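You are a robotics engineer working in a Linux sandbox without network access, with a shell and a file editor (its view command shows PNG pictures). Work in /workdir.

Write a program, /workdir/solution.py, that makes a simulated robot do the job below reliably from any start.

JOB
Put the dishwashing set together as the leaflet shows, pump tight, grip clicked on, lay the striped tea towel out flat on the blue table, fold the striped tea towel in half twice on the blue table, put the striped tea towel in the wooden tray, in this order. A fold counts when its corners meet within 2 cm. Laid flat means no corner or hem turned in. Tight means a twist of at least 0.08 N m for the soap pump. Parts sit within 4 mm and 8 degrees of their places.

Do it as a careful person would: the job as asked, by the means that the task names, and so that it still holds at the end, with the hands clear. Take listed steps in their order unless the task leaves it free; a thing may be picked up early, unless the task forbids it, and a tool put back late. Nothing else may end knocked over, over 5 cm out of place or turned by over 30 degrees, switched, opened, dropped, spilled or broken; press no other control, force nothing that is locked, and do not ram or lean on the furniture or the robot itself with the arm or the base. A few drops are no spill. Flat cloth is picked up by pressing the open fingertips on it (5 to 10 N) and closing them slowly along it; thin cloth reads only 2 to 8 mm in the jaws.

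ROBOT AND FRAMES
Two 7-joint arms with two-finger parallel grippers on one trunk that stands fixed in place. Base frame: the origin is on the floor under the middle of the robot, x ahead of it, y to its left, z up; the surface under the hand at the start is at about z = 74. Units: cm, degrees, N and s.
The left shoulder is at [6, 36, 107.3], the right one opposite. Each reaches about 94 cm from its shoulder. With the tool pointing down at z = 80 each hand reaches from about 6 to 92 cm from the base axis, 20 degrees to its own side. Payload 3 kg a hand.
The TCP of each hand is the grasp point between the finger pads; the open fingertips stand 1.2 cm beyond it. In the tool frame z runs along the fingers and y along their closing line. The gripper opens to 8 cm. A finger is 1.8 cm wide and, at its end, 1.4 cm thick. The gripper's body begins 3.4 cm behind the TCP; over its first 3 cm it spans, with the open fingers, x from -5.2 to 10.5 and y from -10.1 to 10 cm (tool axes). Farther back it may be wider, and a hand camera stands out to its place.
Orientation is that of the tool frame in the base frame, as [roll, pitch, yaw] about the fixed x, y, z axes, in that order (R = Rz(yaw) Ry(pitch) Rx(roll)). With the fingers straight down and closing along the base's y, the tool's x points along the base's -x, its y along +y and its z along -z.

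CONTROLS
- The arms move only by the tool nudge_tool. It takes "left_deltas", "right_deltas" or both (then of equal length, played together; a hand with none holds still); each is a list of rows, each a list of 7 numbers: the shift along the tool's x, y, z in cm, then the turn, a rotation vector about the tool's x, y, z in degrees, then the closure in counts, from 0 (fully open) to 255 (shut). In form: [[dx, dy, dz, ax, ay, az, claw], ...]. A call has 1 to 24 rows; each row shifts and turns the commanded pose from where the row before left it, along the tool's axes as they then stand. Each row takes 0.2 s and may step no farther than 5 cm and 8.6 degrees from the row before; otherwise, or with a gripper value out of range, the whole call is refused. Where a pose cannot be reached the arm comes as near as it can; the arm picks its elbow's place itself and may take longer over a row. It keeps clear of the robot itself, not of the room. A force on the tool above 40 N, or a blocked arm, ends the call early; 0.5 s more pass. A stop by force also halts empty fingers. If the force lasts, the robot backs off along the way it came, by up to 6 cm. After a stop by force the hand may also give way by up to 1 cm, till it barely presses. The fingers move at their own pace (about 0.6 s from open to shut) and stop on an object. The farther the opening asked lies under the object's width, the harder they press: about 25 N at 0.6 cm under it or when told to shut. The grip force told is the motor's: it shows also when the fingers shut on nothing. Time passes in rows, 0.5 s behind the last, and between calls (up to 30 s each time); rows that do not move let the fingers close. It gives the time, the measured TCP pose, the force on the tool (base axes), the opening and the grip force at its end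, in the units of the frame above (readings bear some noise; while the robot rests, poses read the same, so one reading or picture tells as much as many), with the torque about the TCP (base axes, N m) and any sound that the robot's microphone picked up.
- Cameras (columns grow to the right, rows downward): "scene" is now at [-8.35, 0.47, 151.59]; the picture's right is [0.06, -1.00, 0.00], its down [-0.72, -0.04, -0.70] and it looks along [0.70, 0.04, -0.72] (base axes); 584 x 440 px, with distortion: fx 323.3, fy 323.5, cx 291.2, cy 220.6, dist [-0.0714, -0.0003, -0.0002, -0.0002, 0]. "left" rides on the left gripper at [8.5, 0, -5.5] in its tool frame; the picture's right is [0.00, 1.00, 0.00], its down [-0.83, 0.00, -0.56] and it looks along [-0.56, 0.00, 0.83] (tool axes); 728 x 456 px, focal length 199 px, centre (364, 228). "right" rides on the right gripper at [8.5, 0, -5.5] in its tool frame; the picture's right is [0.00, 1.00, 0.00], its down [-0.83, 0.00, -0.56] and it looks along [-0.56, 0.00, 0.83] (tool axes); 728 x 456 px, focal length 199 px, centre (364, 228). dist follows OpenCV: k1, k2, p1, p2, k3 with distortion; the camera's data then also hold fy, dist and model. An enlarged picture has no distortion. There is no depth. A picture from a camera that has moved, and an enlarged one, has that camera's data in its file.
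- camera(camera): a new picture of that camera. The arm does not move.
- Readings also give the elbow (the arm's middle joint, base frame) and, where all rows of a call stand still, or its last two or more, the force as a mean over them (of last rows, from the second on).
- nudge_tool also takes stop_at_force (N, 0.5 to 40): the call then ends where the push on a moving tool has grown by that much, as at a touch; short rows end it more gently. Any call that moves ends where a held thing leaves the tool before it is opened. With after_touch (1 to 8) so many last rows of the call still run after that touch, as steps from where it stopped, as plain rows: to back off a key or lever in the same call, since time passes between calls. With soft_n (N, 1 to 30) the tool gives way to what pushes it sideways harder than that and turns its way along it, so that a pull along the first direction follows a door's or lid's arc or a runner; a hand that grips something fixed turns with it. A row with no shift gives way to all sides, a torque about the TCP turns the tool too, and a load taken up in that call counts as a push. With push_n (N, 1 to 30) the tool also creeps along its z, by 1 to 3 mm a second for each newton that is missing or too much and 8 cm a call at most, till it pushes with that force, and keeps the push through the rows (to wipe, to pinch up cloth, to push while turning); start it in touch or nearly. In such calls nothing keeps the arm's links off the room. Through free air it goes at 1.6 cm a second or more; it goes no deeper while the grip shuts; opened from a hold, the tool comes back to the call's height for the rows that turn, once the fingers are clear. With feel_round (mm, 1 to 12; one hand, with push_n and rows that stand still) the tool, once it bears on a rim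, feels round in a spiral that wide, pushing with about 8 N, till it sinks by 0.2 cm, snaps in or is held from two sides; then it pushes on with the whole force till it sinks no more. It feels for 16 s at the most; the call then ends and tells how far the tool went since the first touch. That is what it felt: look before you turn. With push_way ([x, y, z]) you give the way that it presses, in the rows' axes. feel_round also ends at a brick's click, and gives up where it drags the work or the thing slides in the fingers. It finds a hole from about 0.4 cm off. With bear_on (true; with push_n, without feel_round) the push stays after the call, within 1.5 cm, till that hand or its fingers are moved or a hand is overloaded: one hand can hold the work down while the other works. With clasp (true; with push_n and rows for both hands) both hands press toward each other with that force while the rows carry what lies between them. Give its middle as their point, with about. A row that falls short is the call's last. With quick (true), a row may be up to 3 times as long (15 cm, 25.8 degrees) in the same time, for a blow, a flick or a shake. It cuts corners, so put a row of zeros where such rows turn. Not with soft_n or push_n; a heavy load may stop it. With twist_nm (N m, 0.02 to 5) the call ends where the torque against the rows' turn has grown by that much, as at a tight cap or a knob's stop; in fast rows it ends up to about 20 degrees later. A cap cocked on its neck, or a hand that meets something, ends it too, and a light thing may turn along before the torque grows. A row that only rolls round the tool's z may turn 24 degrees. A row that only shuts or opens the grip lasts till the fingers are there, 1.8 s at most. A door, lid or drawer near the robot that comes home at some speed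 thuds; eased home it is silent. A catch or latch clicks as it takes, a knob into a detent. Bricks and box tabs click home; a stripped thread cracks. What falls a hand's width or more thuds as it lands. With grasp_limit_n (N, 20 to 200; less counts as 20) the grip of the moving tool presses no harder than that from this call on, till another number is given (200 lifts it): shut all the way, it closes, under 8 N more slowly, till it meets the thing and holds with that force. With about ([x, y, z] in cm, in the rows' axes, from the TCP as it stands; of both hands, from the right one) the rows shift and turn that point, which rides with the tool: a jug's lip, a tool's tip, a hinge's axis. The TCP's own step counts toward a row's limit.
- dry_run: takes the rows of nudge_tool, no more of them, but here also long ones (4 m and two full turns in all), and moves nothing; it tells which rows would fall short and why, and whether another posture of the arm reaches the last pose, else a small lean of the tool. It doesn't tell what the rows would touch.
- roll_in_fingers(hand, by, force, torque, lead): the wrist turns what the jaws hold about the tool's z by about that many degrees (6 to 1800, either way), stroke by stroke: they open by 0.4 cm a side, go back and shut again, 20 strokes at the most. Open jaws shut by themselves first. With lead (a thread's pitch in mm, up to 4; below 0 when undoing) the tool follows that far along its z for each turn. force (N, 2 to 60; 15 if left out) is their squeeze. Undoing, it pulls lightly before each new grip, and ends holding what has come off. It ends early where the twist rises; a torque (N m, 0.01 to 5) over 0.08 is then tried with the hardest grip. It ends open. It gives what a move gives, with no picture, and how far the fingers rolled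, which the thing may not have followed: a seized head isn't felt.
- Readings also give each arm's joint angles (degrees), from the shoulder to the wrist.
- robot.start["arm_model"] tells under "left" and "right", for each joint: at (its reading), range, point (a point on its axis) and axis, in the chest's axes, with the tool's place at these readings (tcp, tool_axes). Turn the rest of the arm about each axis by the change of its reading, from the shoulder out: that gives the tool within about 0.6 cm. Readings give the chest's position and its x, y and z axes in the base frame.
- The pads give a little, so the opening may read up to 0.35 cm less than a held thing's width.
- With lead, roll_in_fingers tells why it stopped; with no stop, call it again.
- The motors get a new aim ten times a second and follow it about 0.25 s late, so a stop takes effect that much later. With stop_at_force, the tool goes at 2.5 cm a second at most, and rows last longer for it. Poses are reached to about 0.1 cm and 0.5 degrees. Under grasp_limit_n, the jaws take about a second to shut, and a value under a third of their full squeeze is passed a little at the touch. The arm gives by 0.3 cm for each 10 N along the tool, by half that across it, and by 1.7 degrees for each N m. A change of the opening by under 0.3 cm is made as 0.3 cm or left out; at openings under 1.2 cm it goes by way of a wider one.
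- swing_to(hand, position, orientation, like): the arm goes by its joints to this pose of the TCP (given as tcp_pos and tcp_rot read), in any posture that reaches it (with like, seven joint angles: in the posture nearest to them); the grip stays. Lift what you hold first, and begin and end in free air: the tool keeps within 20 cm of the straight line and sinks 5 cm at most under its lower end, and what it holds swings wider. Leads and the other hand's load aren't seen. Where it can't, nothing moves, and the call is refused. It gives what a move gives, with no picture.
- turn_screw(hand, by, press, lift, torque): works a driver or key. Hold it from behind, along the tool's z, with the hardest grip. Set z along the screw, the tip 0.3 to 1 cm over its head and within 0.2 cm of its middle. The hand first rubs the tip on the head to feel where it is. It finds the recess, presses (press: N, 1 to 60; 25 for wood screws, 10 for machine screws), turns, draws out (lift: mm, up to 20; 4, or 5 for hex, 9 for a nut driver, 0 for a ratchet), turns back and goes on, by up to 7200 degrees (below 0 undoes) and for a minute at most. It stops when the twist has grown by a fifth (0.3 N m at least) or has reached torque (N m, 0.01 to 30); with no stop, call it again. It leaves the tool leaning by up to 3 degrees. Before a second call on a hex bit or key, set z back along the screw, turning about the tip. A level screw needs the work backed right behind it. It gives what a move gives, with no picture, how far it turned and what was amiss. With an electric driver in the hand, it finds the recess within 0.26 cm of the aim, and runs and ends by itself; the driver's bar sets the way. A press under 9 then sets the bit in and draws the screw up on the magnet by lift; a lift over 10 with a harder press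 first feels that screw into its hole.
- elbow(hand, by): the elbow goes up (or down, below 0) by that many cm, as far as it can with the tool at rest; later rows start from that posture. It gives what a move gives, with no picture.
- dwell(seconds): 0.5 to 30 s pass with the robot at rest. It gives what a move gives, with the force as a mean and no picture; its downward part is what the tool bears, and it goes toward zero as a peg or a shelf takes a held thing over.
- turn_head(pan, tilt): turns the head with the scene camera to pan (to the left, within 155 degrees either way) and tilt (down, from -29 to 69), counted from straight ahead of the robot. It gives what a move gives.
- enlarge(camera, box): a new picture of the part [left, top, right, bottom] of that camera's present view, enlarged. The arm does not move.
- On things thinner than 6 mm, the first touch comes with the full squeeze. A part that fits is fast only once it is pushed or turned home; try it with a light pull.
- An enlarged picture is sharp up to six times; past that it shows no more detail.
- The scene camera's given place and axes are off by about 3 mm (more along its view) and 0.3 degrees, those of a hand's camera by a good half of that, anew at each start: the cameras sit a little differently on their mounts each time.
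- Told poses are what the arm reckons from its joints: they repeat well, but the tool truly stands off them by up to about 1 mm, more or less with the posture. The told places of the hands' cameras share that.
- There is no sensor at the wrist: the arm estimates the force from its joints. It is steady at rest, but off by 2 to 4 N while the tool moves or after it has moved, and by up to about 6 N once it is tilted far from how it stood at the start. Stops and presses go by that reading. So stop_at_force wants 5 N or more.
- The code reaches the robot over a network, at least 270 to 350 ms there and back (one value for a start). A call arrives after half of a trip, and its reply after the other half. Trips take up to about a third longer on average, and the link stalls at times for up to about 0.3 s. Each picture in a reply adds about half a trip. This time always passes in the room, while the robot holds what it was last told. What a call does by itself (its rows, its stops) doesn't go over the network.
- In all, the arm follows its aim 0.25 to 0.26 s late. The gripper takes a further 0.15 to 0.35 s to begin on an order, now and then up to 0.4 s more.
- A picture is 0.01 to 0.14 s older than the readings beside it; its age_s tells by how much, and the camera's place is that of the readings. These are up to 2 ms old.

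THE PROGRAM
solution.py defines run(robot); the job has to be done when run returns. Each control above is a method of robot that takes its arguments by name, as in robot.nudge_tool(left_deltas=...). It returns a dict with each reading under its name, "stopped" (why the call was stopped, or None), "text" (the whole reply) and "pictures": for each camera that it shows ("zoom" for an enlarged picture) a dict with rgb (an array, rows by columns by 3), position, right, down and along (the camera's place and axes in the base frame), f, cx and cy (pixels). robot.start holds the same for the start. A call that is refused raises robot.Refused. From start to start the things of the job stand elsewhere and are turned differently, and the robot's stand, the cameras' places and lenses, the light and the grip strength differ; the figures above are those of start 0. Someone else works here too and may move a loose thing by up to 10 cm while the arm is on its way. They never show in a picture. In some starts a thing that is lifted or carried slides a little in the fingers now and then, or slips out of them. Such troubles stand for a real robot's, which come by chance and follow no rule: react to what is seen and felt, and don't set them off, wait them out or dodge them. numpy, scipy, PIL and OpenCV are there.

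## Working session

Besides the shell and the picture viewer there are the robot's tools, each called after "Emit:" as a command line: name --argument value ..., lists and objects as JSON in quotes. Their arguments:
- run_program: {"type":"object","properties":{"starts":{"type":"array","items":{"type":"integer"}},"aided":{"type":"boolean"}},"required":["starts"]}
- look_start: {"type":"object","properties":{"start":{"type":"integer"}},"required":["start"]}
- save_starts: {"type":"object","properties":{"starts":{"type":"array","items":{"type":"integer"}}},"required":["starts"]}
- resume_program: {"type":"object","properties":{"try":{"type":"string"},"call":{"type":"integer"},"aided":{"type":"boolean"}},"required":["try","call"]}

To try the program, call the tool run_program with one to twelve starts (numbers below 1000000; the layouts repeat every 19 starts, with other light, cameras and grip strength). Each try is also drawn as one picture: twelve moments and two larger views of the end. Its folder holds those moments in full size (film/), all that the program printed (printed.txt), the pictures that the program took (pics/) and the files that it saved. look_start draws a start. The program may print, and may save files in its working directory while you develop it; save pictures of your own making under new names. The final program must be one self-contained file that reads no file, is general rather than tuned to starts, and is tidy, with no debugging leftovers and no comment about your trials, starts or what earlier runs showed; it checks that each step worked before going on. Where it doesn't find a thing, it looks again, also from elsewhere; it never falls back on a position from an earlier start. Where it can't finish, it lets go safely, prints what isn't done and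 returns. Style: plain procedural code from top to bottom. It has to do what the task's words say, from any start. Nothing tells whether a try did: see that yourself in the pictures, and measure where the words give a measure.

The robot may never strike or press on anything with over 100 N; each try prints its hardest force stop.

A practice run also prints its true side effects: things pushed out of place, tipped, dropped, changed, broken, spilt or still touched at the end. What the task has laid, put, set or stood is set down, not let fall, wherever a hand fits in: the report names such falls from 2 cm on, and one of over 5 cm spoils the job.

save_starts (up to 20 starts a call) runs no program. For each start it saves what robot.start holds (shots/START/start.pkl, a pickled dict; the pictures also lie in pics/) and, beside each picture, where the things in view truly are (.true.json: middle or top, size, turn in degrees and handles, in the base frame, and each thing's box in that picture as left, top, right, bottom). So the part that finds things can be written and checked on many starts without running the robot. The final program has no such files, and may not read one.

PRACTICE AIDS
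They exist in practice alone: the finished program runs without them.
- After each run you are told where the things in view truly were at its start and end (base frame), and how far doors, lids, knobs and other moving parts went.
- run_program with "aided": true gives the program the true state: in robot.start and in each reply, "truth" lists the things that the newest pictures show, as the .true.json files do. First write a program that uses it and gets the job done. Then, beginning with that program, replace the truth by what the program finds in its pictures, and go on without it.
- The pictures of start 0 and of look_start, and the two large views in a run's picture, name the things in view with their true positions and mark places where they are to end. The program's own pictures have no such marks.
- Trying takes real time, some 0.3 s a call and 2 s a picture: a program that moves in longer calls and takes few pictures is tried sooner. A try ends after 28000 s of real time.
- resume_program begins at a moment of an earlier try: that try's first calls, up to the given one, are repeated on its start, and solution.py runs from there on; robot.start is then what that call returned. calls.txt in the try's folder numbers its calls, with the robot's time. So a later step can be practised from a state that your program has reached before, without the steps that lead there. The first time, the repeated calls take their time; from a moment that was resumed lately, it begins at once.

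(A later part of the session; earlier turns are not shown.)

View /workdir/v.png

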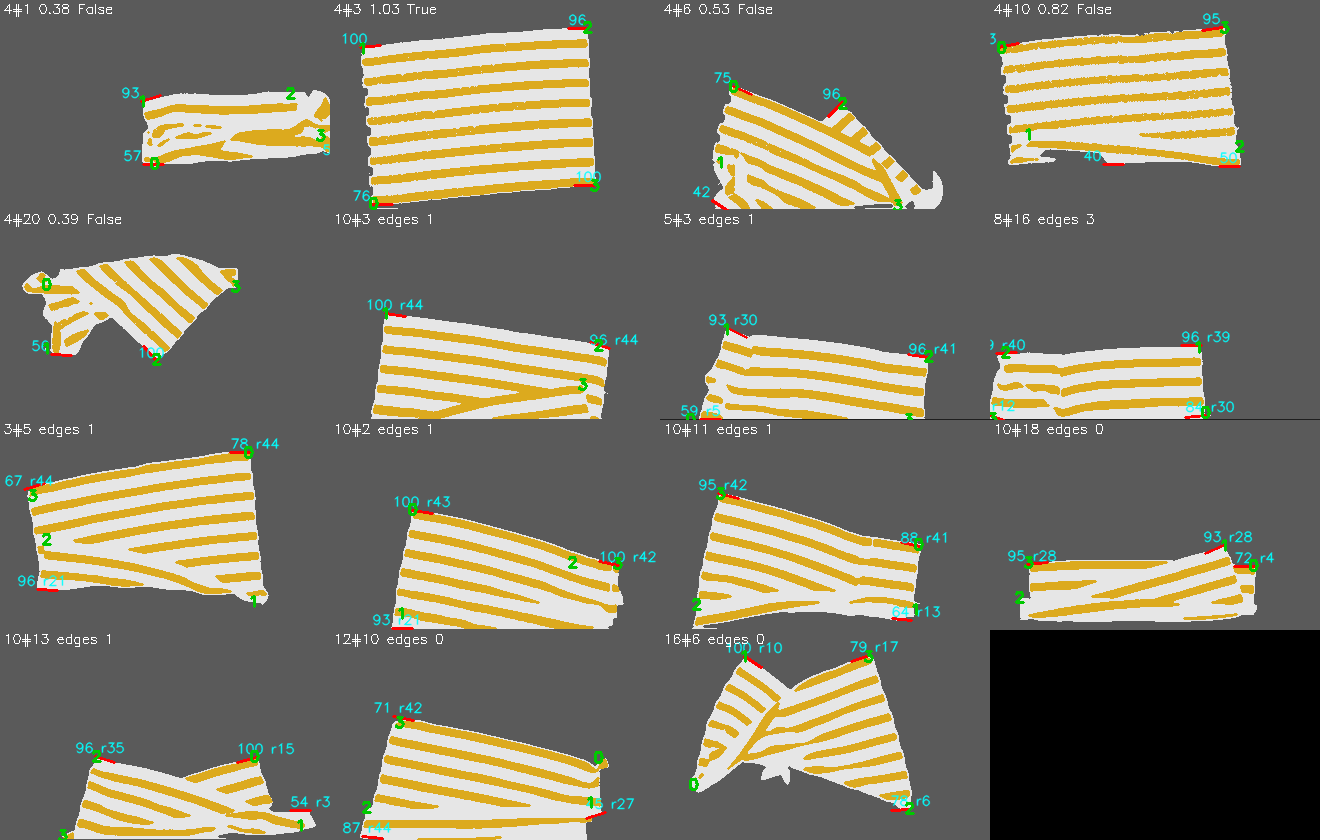

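```bash
cd /workdir && cat mk.sh && cat dev/b2.py dev/towel.py dev/aid.py && cat dev/mock2.py && wc -l src/*.py
```

```text
#!/bin/bash
# usage: ./mk.sh abcde [extra files]
cd /workdir; p=$1; shift
cat $(ls src/[$p]_*.py) "$@" > solution.py && python -m py_compile solution.py && wc -l solution.py
import pickle, traceback
T0=time.time(); CAP=[70*60]
def corners_true():
    t=tr('striped tea towel'); return np.array(t[0]['own_corners']) if t else None
def pairs():
    c=corners_true()
    if c is None: return ''
    d=np.linalg.norm(c[:,None]-c,axis=2)+99*np.eye(4); return 'P '+fmt(d.min(1))
_note2=note
def note(kind,*a):
    if kind=='chart':
        t=tr('striped tea towel')
        pickle.dump(dict(origin=a[1].origin,cloth=np.packbits(a[1].cloth),yellow=np.packbits(a[1].yellow),shape=a[1].cloth.shape,truth=t,tray=world['things']['tray']),open('chart%02d.pkl'%NCH[0],'wb'))
        if share_open(a[1])<.6: pickle.dump(dict(view={k:a[0][k] for k in('position','right','down','along','f','cx','cy','rgb','table_blueness')},table=world['table']),open('view%02d.pkl'%NCH[0],'wb'))
        say('REAL %.0f min'%((time.time()-T0)/60),pairs(),[(t.get('centre'),t.get('yaw')) for t in tr('wooden tray')])
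    if kind=='ridge':
        say(kind,a[0],opening('left'),opening('right'),'z%.2f'%tool('left')[2,3],tow())
        if a[0]!=1:
            v=look('left',apply(tool('left'),[1.5,0,0.3]),6)
            cv2.imwrite('snap%03d.jpg'%NS[0],cv2.resize(v['rgb'][:,:,::-1],(480,300),interpolation=cv2.INTER_AREA)); say('snap',NS[0]); NS[0]+=1
        return
    if kind=='pressed':
        r=state['reading']; say(kind,*['%s %s F%s T%s'%(h[0],fmt(pose_numbers(h,tool(h)),2),r[h+'_contact_force'],r[h+'_ft_torque']) for h in a],tow()); return
    _note2(kind,*a)
_command2=command
def command(name,**k):
    if time.time()-T0>CAP[0]: raise TimeoutError
    return _command2(name,**k)
def traced(name):
    f=globals()[name]
    def g(*a,**k):
        say('>>',name); return f(*a,**k)
    globals()[name]=g
for n in ('fold_across','fold_along','put_in_tray','open_out','spread','see_tray','do_towel','let_go'): traced(n)
NSC=[0]
def scene_shot(tag,centre):
    v=look('scene',centre,21 if tag!='fold_across' else 30)
    pickle.dump(dict(view={k:v[k] for k in('position','right','down','along','f','cx','cy','rgb','table_blueness')},tag=tag,truth=tr('striped tea towel'),chart=NCH[0]-1,table=world['table'],tray=world['things']['tray']),open('scene%02d.pkl'%NSC[0],'wb')); NSC[0]+=1
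DICE=np.random.default_rng()
_along=fold_along
def fold_along(chart):
    global TENT
    TENT=float(DICE.choice([5.0,6.2,7.4])); say('TENT',TENT)
    for h in OTHER: stand_back(h)
    scene_shot('fold_along',np.r_[cloth_points(chart).mean(0),74])
    return _along(chart)
_carry2=carry_cloth
def carry_cloth(goals,step=4.0,**o):
    who=sys._getframe(1).f_code.co_name
    _carry2(goals,step,**o)
    if who in('fold_across','put_in_tray','fold_along'): say('  at',who,*[fmt(tool(h)[:3,3],1) for h in goals],*[opening(h) for h in goals],tow())
_lay=lay_down
def lay_down(span,end):
    ch=_lay(span,end); say('laid',end,tow())
    pickle.dump(dict(origin=ch.origin,cloth=np.packbits(ch.cloth),yellow=np.packbits(ch.yellow),shape=ch.cloth.shape,truth=tr('striped tea towel'),tray=world['things']['tray'],hands={h:tool(h) for h in OTHER}),open('laid%04d.pkl'%state['reading']['t'],'wb'))
    return ch
def throw_parts():
    ty=world['things']['tray'][1,3]; f=world['table'][0][0]
    play({hand: between(hand, tool(hand), PARKED[hand], count=24) for hand in PARKED})
    T=state['robot'].camera(camera='scene')['truth']
    L=[t for t in T if t['name'] in TRUE.values() and t['name'] not in('wooden tray','pump stand') and t['centre'][1]-ty<(72 if 'organ' not in t['name'] else 78)]
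    for t in sorted(L,key=lambda t:-t['centre'][2]):
        c=np.array(t['centre']); yaw=t['yaw']; z=max(2*c[2]-74-1.8,75.5)
        if 'organ' in t['name']: c[:2]+=2.1*turn(z=yaw)[:2,0]; yaw+=90; z=76.6
        if 'pad' in t['name']: z=78
        if 'pump' in t['name']: z=76
        yaw=wrap(yaw+45,180)-45
        state['claw']['left']=claw_for(4 if 'organ' in t['name'] else 7.5)
        try:
            move('left',reaching('left',np.r_[c[:2],98],yaw),reaching('left',np.r_[c[:2],z],yaw)); set_fingers('left',0)
            move('left',reaching('left',np.r_[c[:2],98],yaw),reaching('left',np.array([max(f-8,22),ty+112,98]),-20)); set_fingers('left',8)
        except Setback as e: say('clear',e)
    del world['things']['organizer']
    for t in T:
        if t['name']=='pump stand': world['things']['stand']=shift(*t['centre'][:2],74)@turn(z=t['yaw'])
def run(robot):
    state.update(robot=robot,reading=robot.start); PARTS.clear()
    try:
        survey(); throw_parts()
        while 1:
            done=set(); do_towel(done,time.monotonic()+1e5); say('DONE',sorted(done),tow())
    except TimeoutError: say('TIMEOUT')
    except Exception: say('ERR',traceback.format_exc()[-1500:])
    say('END REAL %.0f min'%((time.time()-T0)/60))
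import time
def tow():
    t=tr('striped tea towel')
    return (' '.join(fmt(c,1) for c in t[0]['own_corners'])+' open %s top %s D %.2f'%(t[0]['lies_open'],t[0]['top_z'],max(np.linalg.norm(np.subtract(a,b)) for a in t[0]['own_corners'] for b in t[0]['own_corners']))) if t else ''
NCH=[0]
def drawchart(view,ch,tips,half=(22,34),s=8):
    P=cloth_points(ch); c=(P.min(0)+P.max(0))/2
    G=floor_grid((c[0]-half[0],c[0]+half[0]),(c[1]-half[1],c[1]+half[1]),1/s)[::-1,::-1][:2*half[0]*s,:2*half[1]*s]+[0,0,.2]
    im=sample(view['rgb'][:,:,::-1].copy(),project(view,G),cv2.BORDER_CONSTANT)
    px=lambda p:(int((c[1]-p[1]+half[1])*s),int((c[0]-p[0]+half[0])*s))
    for p in rim_points(ch)[::2]: cv2.circle(im,px(p),0,(255,0,0),-1)
    for t in tips:
        if t.score<.25: cv2.circle(im,px(t.place),3,(120,0,120),-1); continue
        col=(0,0,255) if t.score>CORNER_LIKE else (120,0,120)
        cv2.line(im,px(t.place),px(t.place+4*t.long),col,2); cv2.line(im,px(t.place),px(t.place+2*t.short),col,1)
        cv2.putText(im,'%d'%(100*t.score),px(t.place),0,.55,(0,0,0),2,cv2.LINE_AA)
    for t in tr('striped tea towel'):
        for k,q in enumerate(t['own_corners']): cv2.putText(im,str(k),(px(q)[0]-5,px(q)[1]+5),0,.55,(0,255,0),2)
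    cv2.putText(im,'#%d t%d'%(NCH[0],state['reading']['t']),(3,16),0,.55,(255,255,255),1)
    cv2.imwrite('chart%02d.jpg'%NCH[0],im); NCH[0]+=1
_note=note
def note(kind,*a):
    if kind=='chart':
        say('chart #%d'%NCH[0],'area %.2f'%(a[1].cloth.sum()*CELL**2/LENGTH/WIDTH),tow()); drawchart(*a[:3])
    elif kind=='pressed': say(kind,*['%s z%.2f F%.1f'%(h[0],tool(h)[2,3],state['reading'][h+'_contact_force'][2]) for h in a])
    elif kind=='pinch': say(kind,*[opening(h) for h in a],tow())
    elif kind=='layers': say(kind,*a,tow())
    elif kind=='ridge':
        say(kind,a[0],opening('left'),opening('right'),'z%.2f'%tool('left')[2,3],tow()); v=look('left',apply(tool('left'),[1.5,0,0.3]),5)
        cv2.imwrite('snap%03d.jpg'%NS[0],cv2.resize(v['rgb'][:,:,::-1],(480,300),interpolation=cv2.INTER_AREA)); NS[0]+=1
    elif kind=='span': say(kind,'%.1f'%a[0],state['reading']['left_contact_force'],state['reading']['right_contact_force'],tow())
    else: _note(kind,*a)
def true_world(T):
    t=[t.get('centre') or t['top'] for t in T if t['name'] in('tray','wooden tray')][0]; W=world['things']; W.clear()
    world['table']=(t[0]-20.1,t[0]+39.9),(t[1]-23,t[1]+97); W['tray']=shift(t[0],t[1],74); world['tray rim']=t[1]+11
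    for t in T:
        if t['name']=='leaflet': W['leaflet']=shift(*t['centre'][:2],74)@turn(z=t['yaw']+90)@shift(x=-9.65)
        if t['name']=='pump stand': W['stand']=shift(*t['centre'][:2],74)@turn(z=t['yaw'])
def fresh_lenses():
    P={c:state['robot'].camera(camera=c) for c in('scene','left','right')}
    state['reading']=dict(state['reading'],pictures={c:P[c]['pictures'][c] for c in P}); learn_lenses()
    return [t for c in P for t in P[c]['truth']]
def clear_table():
    """dev only: throws the parts off to the left"""
    play({hand: between(hand, tool(hand), PARKED[hand], count=24) for hand in PARKED})
    T=state['robot'].camera(camera='scene')['truth']; true_world(T); ty=world['things']['tray'][1,3]; f=world['table'][0][0]
    L=[t for t in T if t['name'] in TRUE.values() and t['name'] not in('wooden tray','pump stand') and (t['centre'][1]-ty<68 or 'organ' in t['name'])]
    for t in sorted(L,key=lambda t:-t['centre'][2]):
        c=np.array(t['centre']); yaw=t['yaw']; z=max(2*c[2]-74-1.8,75.5)
        if 'organ' in t['name']: c[:2]+=2.1*turn(z=yaw)[:2,0]; yaw+=90; z=76.6
        if 'pad' in t['name']: z=78
        if 'pump' in t['name']: z=76
        yaw=wrap(yaw+45,180)-45
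        state['claw']['left']=claw_for(4 if 'organ' in t['name'] else 7.5)
        move('left',reaching('left',np.r_[c[:2],96],yaw),reaching('left',np.r_[c[:2],z],yaw)); set_fingers('left',0)
        move('left',reaching('left',np.r_[c[:2],96],yaw),reaching('left',np.array([max(f-8,22),ty+112,96]),-20)); set_fingers('left',8)
def clear_parts():
    """dev only: throws the loose parts off to the left and pretends they are seated"""
    ty=world['things']['tray'][1,3]; f=world['table'][0][0]
    park('left'); T=state['robot'].camera(camera='scene')['truth']
    for n in SEATS:
        t=truth_of(n,world['things'][n])[0] if 0 else None
    L=[t for t in T if t['name'] in TRUE.values() and t['name'] not in('wooden tray','pump stand','stoneware organizer') and t['centre'][1]-ty<70]
    for t in sorted(L,key=lambda t:-t['centre'][2]):
        c=np.array(t['centre']); yaw=t['yaw']; z=max(2*c[2]-74-1.8,75.5)
        if 'pad' in t['name']: z=78
        if 'pump' in t['name']: z=76
        yaw=wrap(yaw+45,180)-45
        state['claw']['left']=claw_for(7.5)
        try:
            move('left',reaching('left',np.r_[c[:2],96],yaw),reaching('left',np.r_[c[:2],z],yaw)); set_fingers('left',0)
            move('left',reaching('left',np.r_[c[:2],96],yaw),reaching('left',np.array([max(f-8,22),ty+112,96]),-20)); set_fingers('left',8)
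        except Setback as e: say('clear',e)
    for n in SEATS: world['things'][n]=seat_of(n)
NS=[0]
def snap(tag=''):
    c=np.mean([tool(h)[:3,3] for h in holding],axis=0) if holding else spot(17,22)
    c[2]=74+(c[2]-74)*.45
    v=look('scene',c,26 if len(holding)!=1 else 22); im=cv2.resize(v['rgb'][:,:,::-1],(400,300),interpolation=cv2.INTER_AREA)
    cv2.putText(im,'s%d t%d %s'%(NS[0],state['reading']['t'],tag),(3,16),0,.55,(0,0,255),2); cv2.imwrite('snap%03d.jpg'%NS[0],im); NS[0]+=1
_carry=carry_cloth
import sys
def carry_cloth(goals,step=4.0,**o):
    if state['reading']['t']>LIMIT[0]: raise TimeoutError
    _carry(goals,step,**o); who=sys._getframe(1).f_code.co_name
    miss=[np.linalg.norm(tool(h)[:3,3]-g[:3,3]) for h,g in goals.items()]
    if max(miss)>1 and not o: say('  miss',who,fmt(miss,1))
    if who in SNAP and step<=2.0 or (who=="lay_down" and "lay_down" in SNAP and step==2.5): snap(who); say("  at",*[fmt(tool(h)[:3,3],1) for h in goals],tow(),'q',*[fmt(joints(h)[:3],0) for h in goals])
_release=release
def release(*h,**k):
    _release(*h,**k); say('released',h,k,tow())
LIMIT=[1e9]
SNAP=[]
_see=see_towel
def see_towel(*a,**k):
    if state['reading']['t']>LIMIT[0]: raise TimeoutError
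    return _see(*a,**k)
NAMES={'stoneware organizer':'organizer','drain insert':'insert','amber soap bottle':'bottle','brush cup':'cup','dish soap cake':'cake','pot brush head':'brush head','pot brush grip':'brush grip','pump stand':'stand'}
def tr(name): return [t for t in state['reading']['truth'] if t['name']==name]
def brief(t): return (t['centre'],t['yaw'],t['tilt'])
def show(tag,h='left'):
    r=state['reading']; n=pose_numbers(h,tool(h))
    print(tag,'t',r['t'],np.round(n,2).tolist(),'F',r[h+'_contact_force'],'T',r[h+'_ft_torque'],'w',r[h+'_grip_width'],r[h+'_gripper_force'],r['stopped'] or '',[l for l in r['text'].split('\n') if 'sound' in l or 'heard' in l or 'felt' in l] or '')
def joints(h='left'): return state['reading'][h+'_joint angles']
def zoom_box(c,P,rad,W,H):
    u,v=project(c,P); z=(np.array(P)-c['position'])@c['along']
    hh=min(max(c['f']*rad/z,H/12),H/2); hw=hh*W/H
    u=np.clip(u,hw,W-hw); v=np.clip(v,hh,H-hh)
    return [int(b) for b in (u-hw,v-hh,u+hw,v+hh)]
def zoom_hand(h,P,rad):
    T=tool(h); R=T[:3,:3]
    c=dict(position=apply(T,[8.5,0,-5.5]),right=R@[0,1,0],down=R@[-.827,0,-.562],along=R@[-.562,0,.827],f=198.9,cx=364,cy=228)
    return state['robot'].enlarge(camera=h,box=zoom_box(c,P,rad,728,456))['pictures']['zoom']
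def zoom_scene(P,rad):
    c={k:np.array(v) for k,v in state['scene'].items() if k in('position','right','down','along','f','cx','cy')}
    return state['robot'].enlarge(camera='scene',box=zoom_box(c,P,rad,584,440))['pictures']['zoom']
def aided_world():
    W=world['things']; W.clear(); pads=[]
    for t in state['reading']['truth']:
        if t['name'] in NAMES: W[NAMES[t['name']]]=shift(*t['centre'][:2],t['foot_top_z'][0])@turn(z=t['yaw'])
        if t['name']=='scouring pad': pads.append(shift(*t['centre'][:2],t['foot_top_z'][0])@turn(z=t['yaw']))
        if t['name']=='leaflet':
            F=shift(*t['centre'][:2],74)@turn(z=t['yaw'])
            world['fixed']=apply(F,[[a,-9.65+s*.4,s] for a in np.arange(-21,21.1,1.) for s in np.arange(0,26.6,1.)])
        if t['name']=='striped tea towel':
            c=np.array(t['corners'])[:,:2]; m=c.mean(0)
            world['towel']=np.array([[*(m+(a+(b-a)*s-m)*k),74+h] for a,b in zip(c,np.roll(c,1,0)) for s in np.linspace(0,1,12) for k,h in ((1,1),(1,3),(.7,5),(.3,7))])
    if len(pads)==2: W['pink pad'],W['blue pad']=pads
    for t in tr('soap pump'): state['pump']=t
def begin(robot):
    state['robot']=robot; state['reading']=robot.start
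    if 'scene' in robot.start.get('pictures',{}): state['scene']=robot.start['pictures']['scene']
    for h in ('left','right'):
        state['claw'][h]=claw_for(opening(h)) if robot.start[h+'_gripper_force']<5 else 255
TRUE={v:k for k,v in NAMES.items()}; TRUE.update({'pink pad':'scouring pad','blue pad':'scouring pad','pump':'soap pump','tray':'wooden tray'})
VERB={'find':0,'recheck':0,'plan':0,'grip':0,'above':0}
def truth_of(name,frame):
    c=middle_of(name,frame); T=[t for t in state['reading'].get('truth',[]) if t['name']==TRUE.get(name) and 'centre' in t]
    return (min(T,key=lambda t:np.linalg.norm(c-t['centre'])),c) if T else (None,c)
def err(name,frame):
    if frame is None: return 'none'
    t,c=truth_of(name,frame)
    if t is None: return '@'+fmt(c)
    e=c-t['centre']; s='e'+fmt(e@tool('left')[:3,:3])
    if name in('organizer','insert','pink pad','blue pad'): s+=' y%.1f'%wrap(heading(frame[:,0])-t['yaw'],360 if name=='organizer' else 180)
    if t['tilt']>1 : s+=' tilt%d/%d'%(t['tilt'],np.degrees(np.arccos(np.clip(frame[2,2],-1,1))))
    return s
def fmt(a,n=2): return '['+' '.join('%.*f'%(n,x) for x in np.ravel(a))+']'
LOG=open('log.txt','w')
def say(*a):
    LOG.write('%6.1f '%state['reading']['t']+' '.join(str(x) for x in a)+'\n'); LOG.flush()
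def sounds():
    r=state['reading']; return {k:v for k,v in r.items() if 'sound' in k or 'heard' in k or 'felt' in k or 'feel' in k} or ''
def note(kind,*a):
    r=state['reading']
    if kind in('find','recheck','target'): say(kind,a[0],'%.2f'%a[1],err(a[0],a[2]))
    elif kind=='way':
        if a[0]<0.3 or a[1]: say(kind,'%.1f'%a[0],a[1])
    elif kind=='calibrate': say(kind,fmt(a[0][2:]),fmt(a[1],3))
    elif kind=='plan': say(kind,a[0],'%.2f'%a[1],*[fmt(pose_numbers('left',p),0) for p in a[2:]])
    elif kind=='verify': say(kind,a[0],'%.2f'%a[1],err(a[0],a[2]),'off',fmt(a[3]),'lean %.2f %.0f'%a[4:])
    elif kind=='grip': say(kind,a[0],opening('left'),r['left_gripper_force'],'q',fmt(joints(),0))
    elif kind=='held':
        name,kept,score,d=a; H=tool('left'); say(kind,name,'w',opening('left'),'kin',err(name,H@state['held']),'%.2f %.2f slide %.2f'%(kept,score,d))
    elif kind in('above','lowered','seated','feel'):
        t,_=truth_of(a[0],world['things'][a[0]] if kind=='seated' else tool('left')@state['held']); o=tr('stoneware organizer'); rel=''
        if t and o: rel=fmt(apply(inverse(shift(*o[0]['centre'][:2],74)@turn(z=o[0]['yaw'])),t['centre']))+' yaw %d tilt %d'%(t['yaw']-o[0]['yaw'],t['tilt'])
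        say(kind,a[0],*['%.2f'%x for x in a[1:]],rel,'F',r['left_contact_force'],(r['stopped'] or '')[:50])
    else: say(kind,*a)
_command=command
def command(name,**k):
    r=_command(name,**k)
    extra=[l for l in r.get('text','').split('\n') if any(w in l for w in('sound','heard','click','thud','crack','left the','short'))]
    if extra or (r.get('stopped') and 'stop_at_force' not in k): say('   !',name,(r.get('stopped') or '')[:130],[e[:150] for e in extra if not e.startswith('stopped')])
    return r
# kinematic mock with recorded charts: python dev/mock2.py RUNSTART
import sys,pickle,numpy as np,os,glob,time
sys.path.insert(0,'/workdir')
from tools import truth
os.makedirs('/tmp/mk',exist_ok=True); os.chdir('/tmp/mk'); g={}; exec(compile(open('/workdir/solution.py').read(),'solution.py','exec'),g)
R=g['Rotation']; s=int(sys.argv[1].split('start')[1])%19; st=pickle.load(open(f'/workdir/shots/{s}/start.pkl','rb'))
F=sorted(glob.glob(f'/workdir/runs/{sys.argv[1]}/chart*.pkl'))
if len(sys.argv)>3: F=[F[int(k)] for k in sys.argv[3].split(",")]
def load(f):
    d=pickle.load(open(f,'rb')); n=np.prod(d['shape']); u=lambda k:np.unpackbits(d[k])[:n].reshape(d['shape']).astype(bool)
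    return g['Chart'](d['origin'],u('cloth'),u('yellow')),d
class Robot:
    Refused=ValueError
    def __init__(s): st['truth']=[t for t in truth(int(sys.argv[1].split('start')[1])%19) if 'towel' not in t['name']]; s.start=st; s.r=dict(st); s.r['text']=''; s.r['stopped']=None
    def nudge_tool(s,left_deltas=None,right_deltas=None,**k):
        r=dict(s.r)
        if left_deltas and right_deltas: assert len(left_deltas)==len(right_deltas)
        for h,rows in(('left',left_deltas),('right',right_deltas)):
            if not rows: continue
            assert len(rows)<=24
            F=g['shift'](*r[h+'_tcp_pos']); F[:3,:3]=R.from_euler('xyz',r[h+'_tcp_rot'],degrees=True).as_matrix()
            for w in rows:
                assert np.linalg.norm(w[:3])<=5.001 and (np.linalg.norm(w[3:6])<=8.6 or abs(w[3])+abs(w[4])==0),w
                F=F@g['shift'](*w[:3])@g['turn'](*w[3:6])
                a,t=g['arm_stretch'](h,F),g['wrist_turn'](h,F)
                if not 20.5<a<71 or abs(t)>150: print('  out',h,F[:3,3].round(),'stretch %.0f twist %.0f'%(a,t),[sys._getframe(i).f_code.co_name for i in range(4,8)])
                if 'stop_at_force' in k and left_deltas and right_deltas and len(rows)>3 and w[2]**2<.01 and w is rows[len(rows)//3]: break
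            r[h+'_tcp_pos']=F[:3,3].tolist(); r[h+'_tcp_rot']=R.from_matrix(F[:3,:3]).as_euler('xyz',degrees=True).tolist()
            r[h+'_grip_width']=max(8*(1-w[6]/255),.3); r[h+'_gripper_force']=20*(w[6]==255); r[h+'_contact_force']=[0,0,k.get('push_n',0)]
        r['t']+=.2*len(left_deltas or right_deltas)+.8; s.r=r; return r
    def swing_to(s,**k): return s.r
    def dwell(s,**k): return s.r
    def dry_run(s,**k): return dict(text='')
    def camera(s,camera): return s.r
    def enlarge(s,camera,box): return dict(pictures={'zoom':st['pictures']['right']})
K=[0]
def chart_of(view,height=0):
    if sys._getframe(1).f_code.co_name=='lay_down': return load(F[min(K[0],len(F)-1)])[0]
    if K[0]>=len(F): raise TimeoutError
    K[0]+=1; return load(F[K[0]-1])[0]
g['chart_of']=chart_of; g['drawchart']=lambda *a:0; g['find']=lambda *a,**k:True
g['covers_table']=lambda *a:np.random.rand()<.5
def survey():
    g['learn_lenses'](); g['true_world'](st['truth']); g['world']['things']['organizer']=np.eye(4)
g['survey']=survey
t=time.time(); g['run'](Robot()); print(time.time()-t); print(open('log.txt').read()[-int(sys.argv[2]):])
   132 src/a_geom.py
    74 src/b_models.py
   112 src/c_fit.py
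   178 src/c_gfind.py
   111 src/d_motion.py
    78 src/e_plan.py
    10 src/f_atowel.py
   160 src/f_look.py
   263 src/g_take.py
   297 src/h_set.py
   165 src/i_cloth.py
   405 src/j_spread.py
   222 src/k_fold.py
    27 src/l_run.py
  2234 total
```

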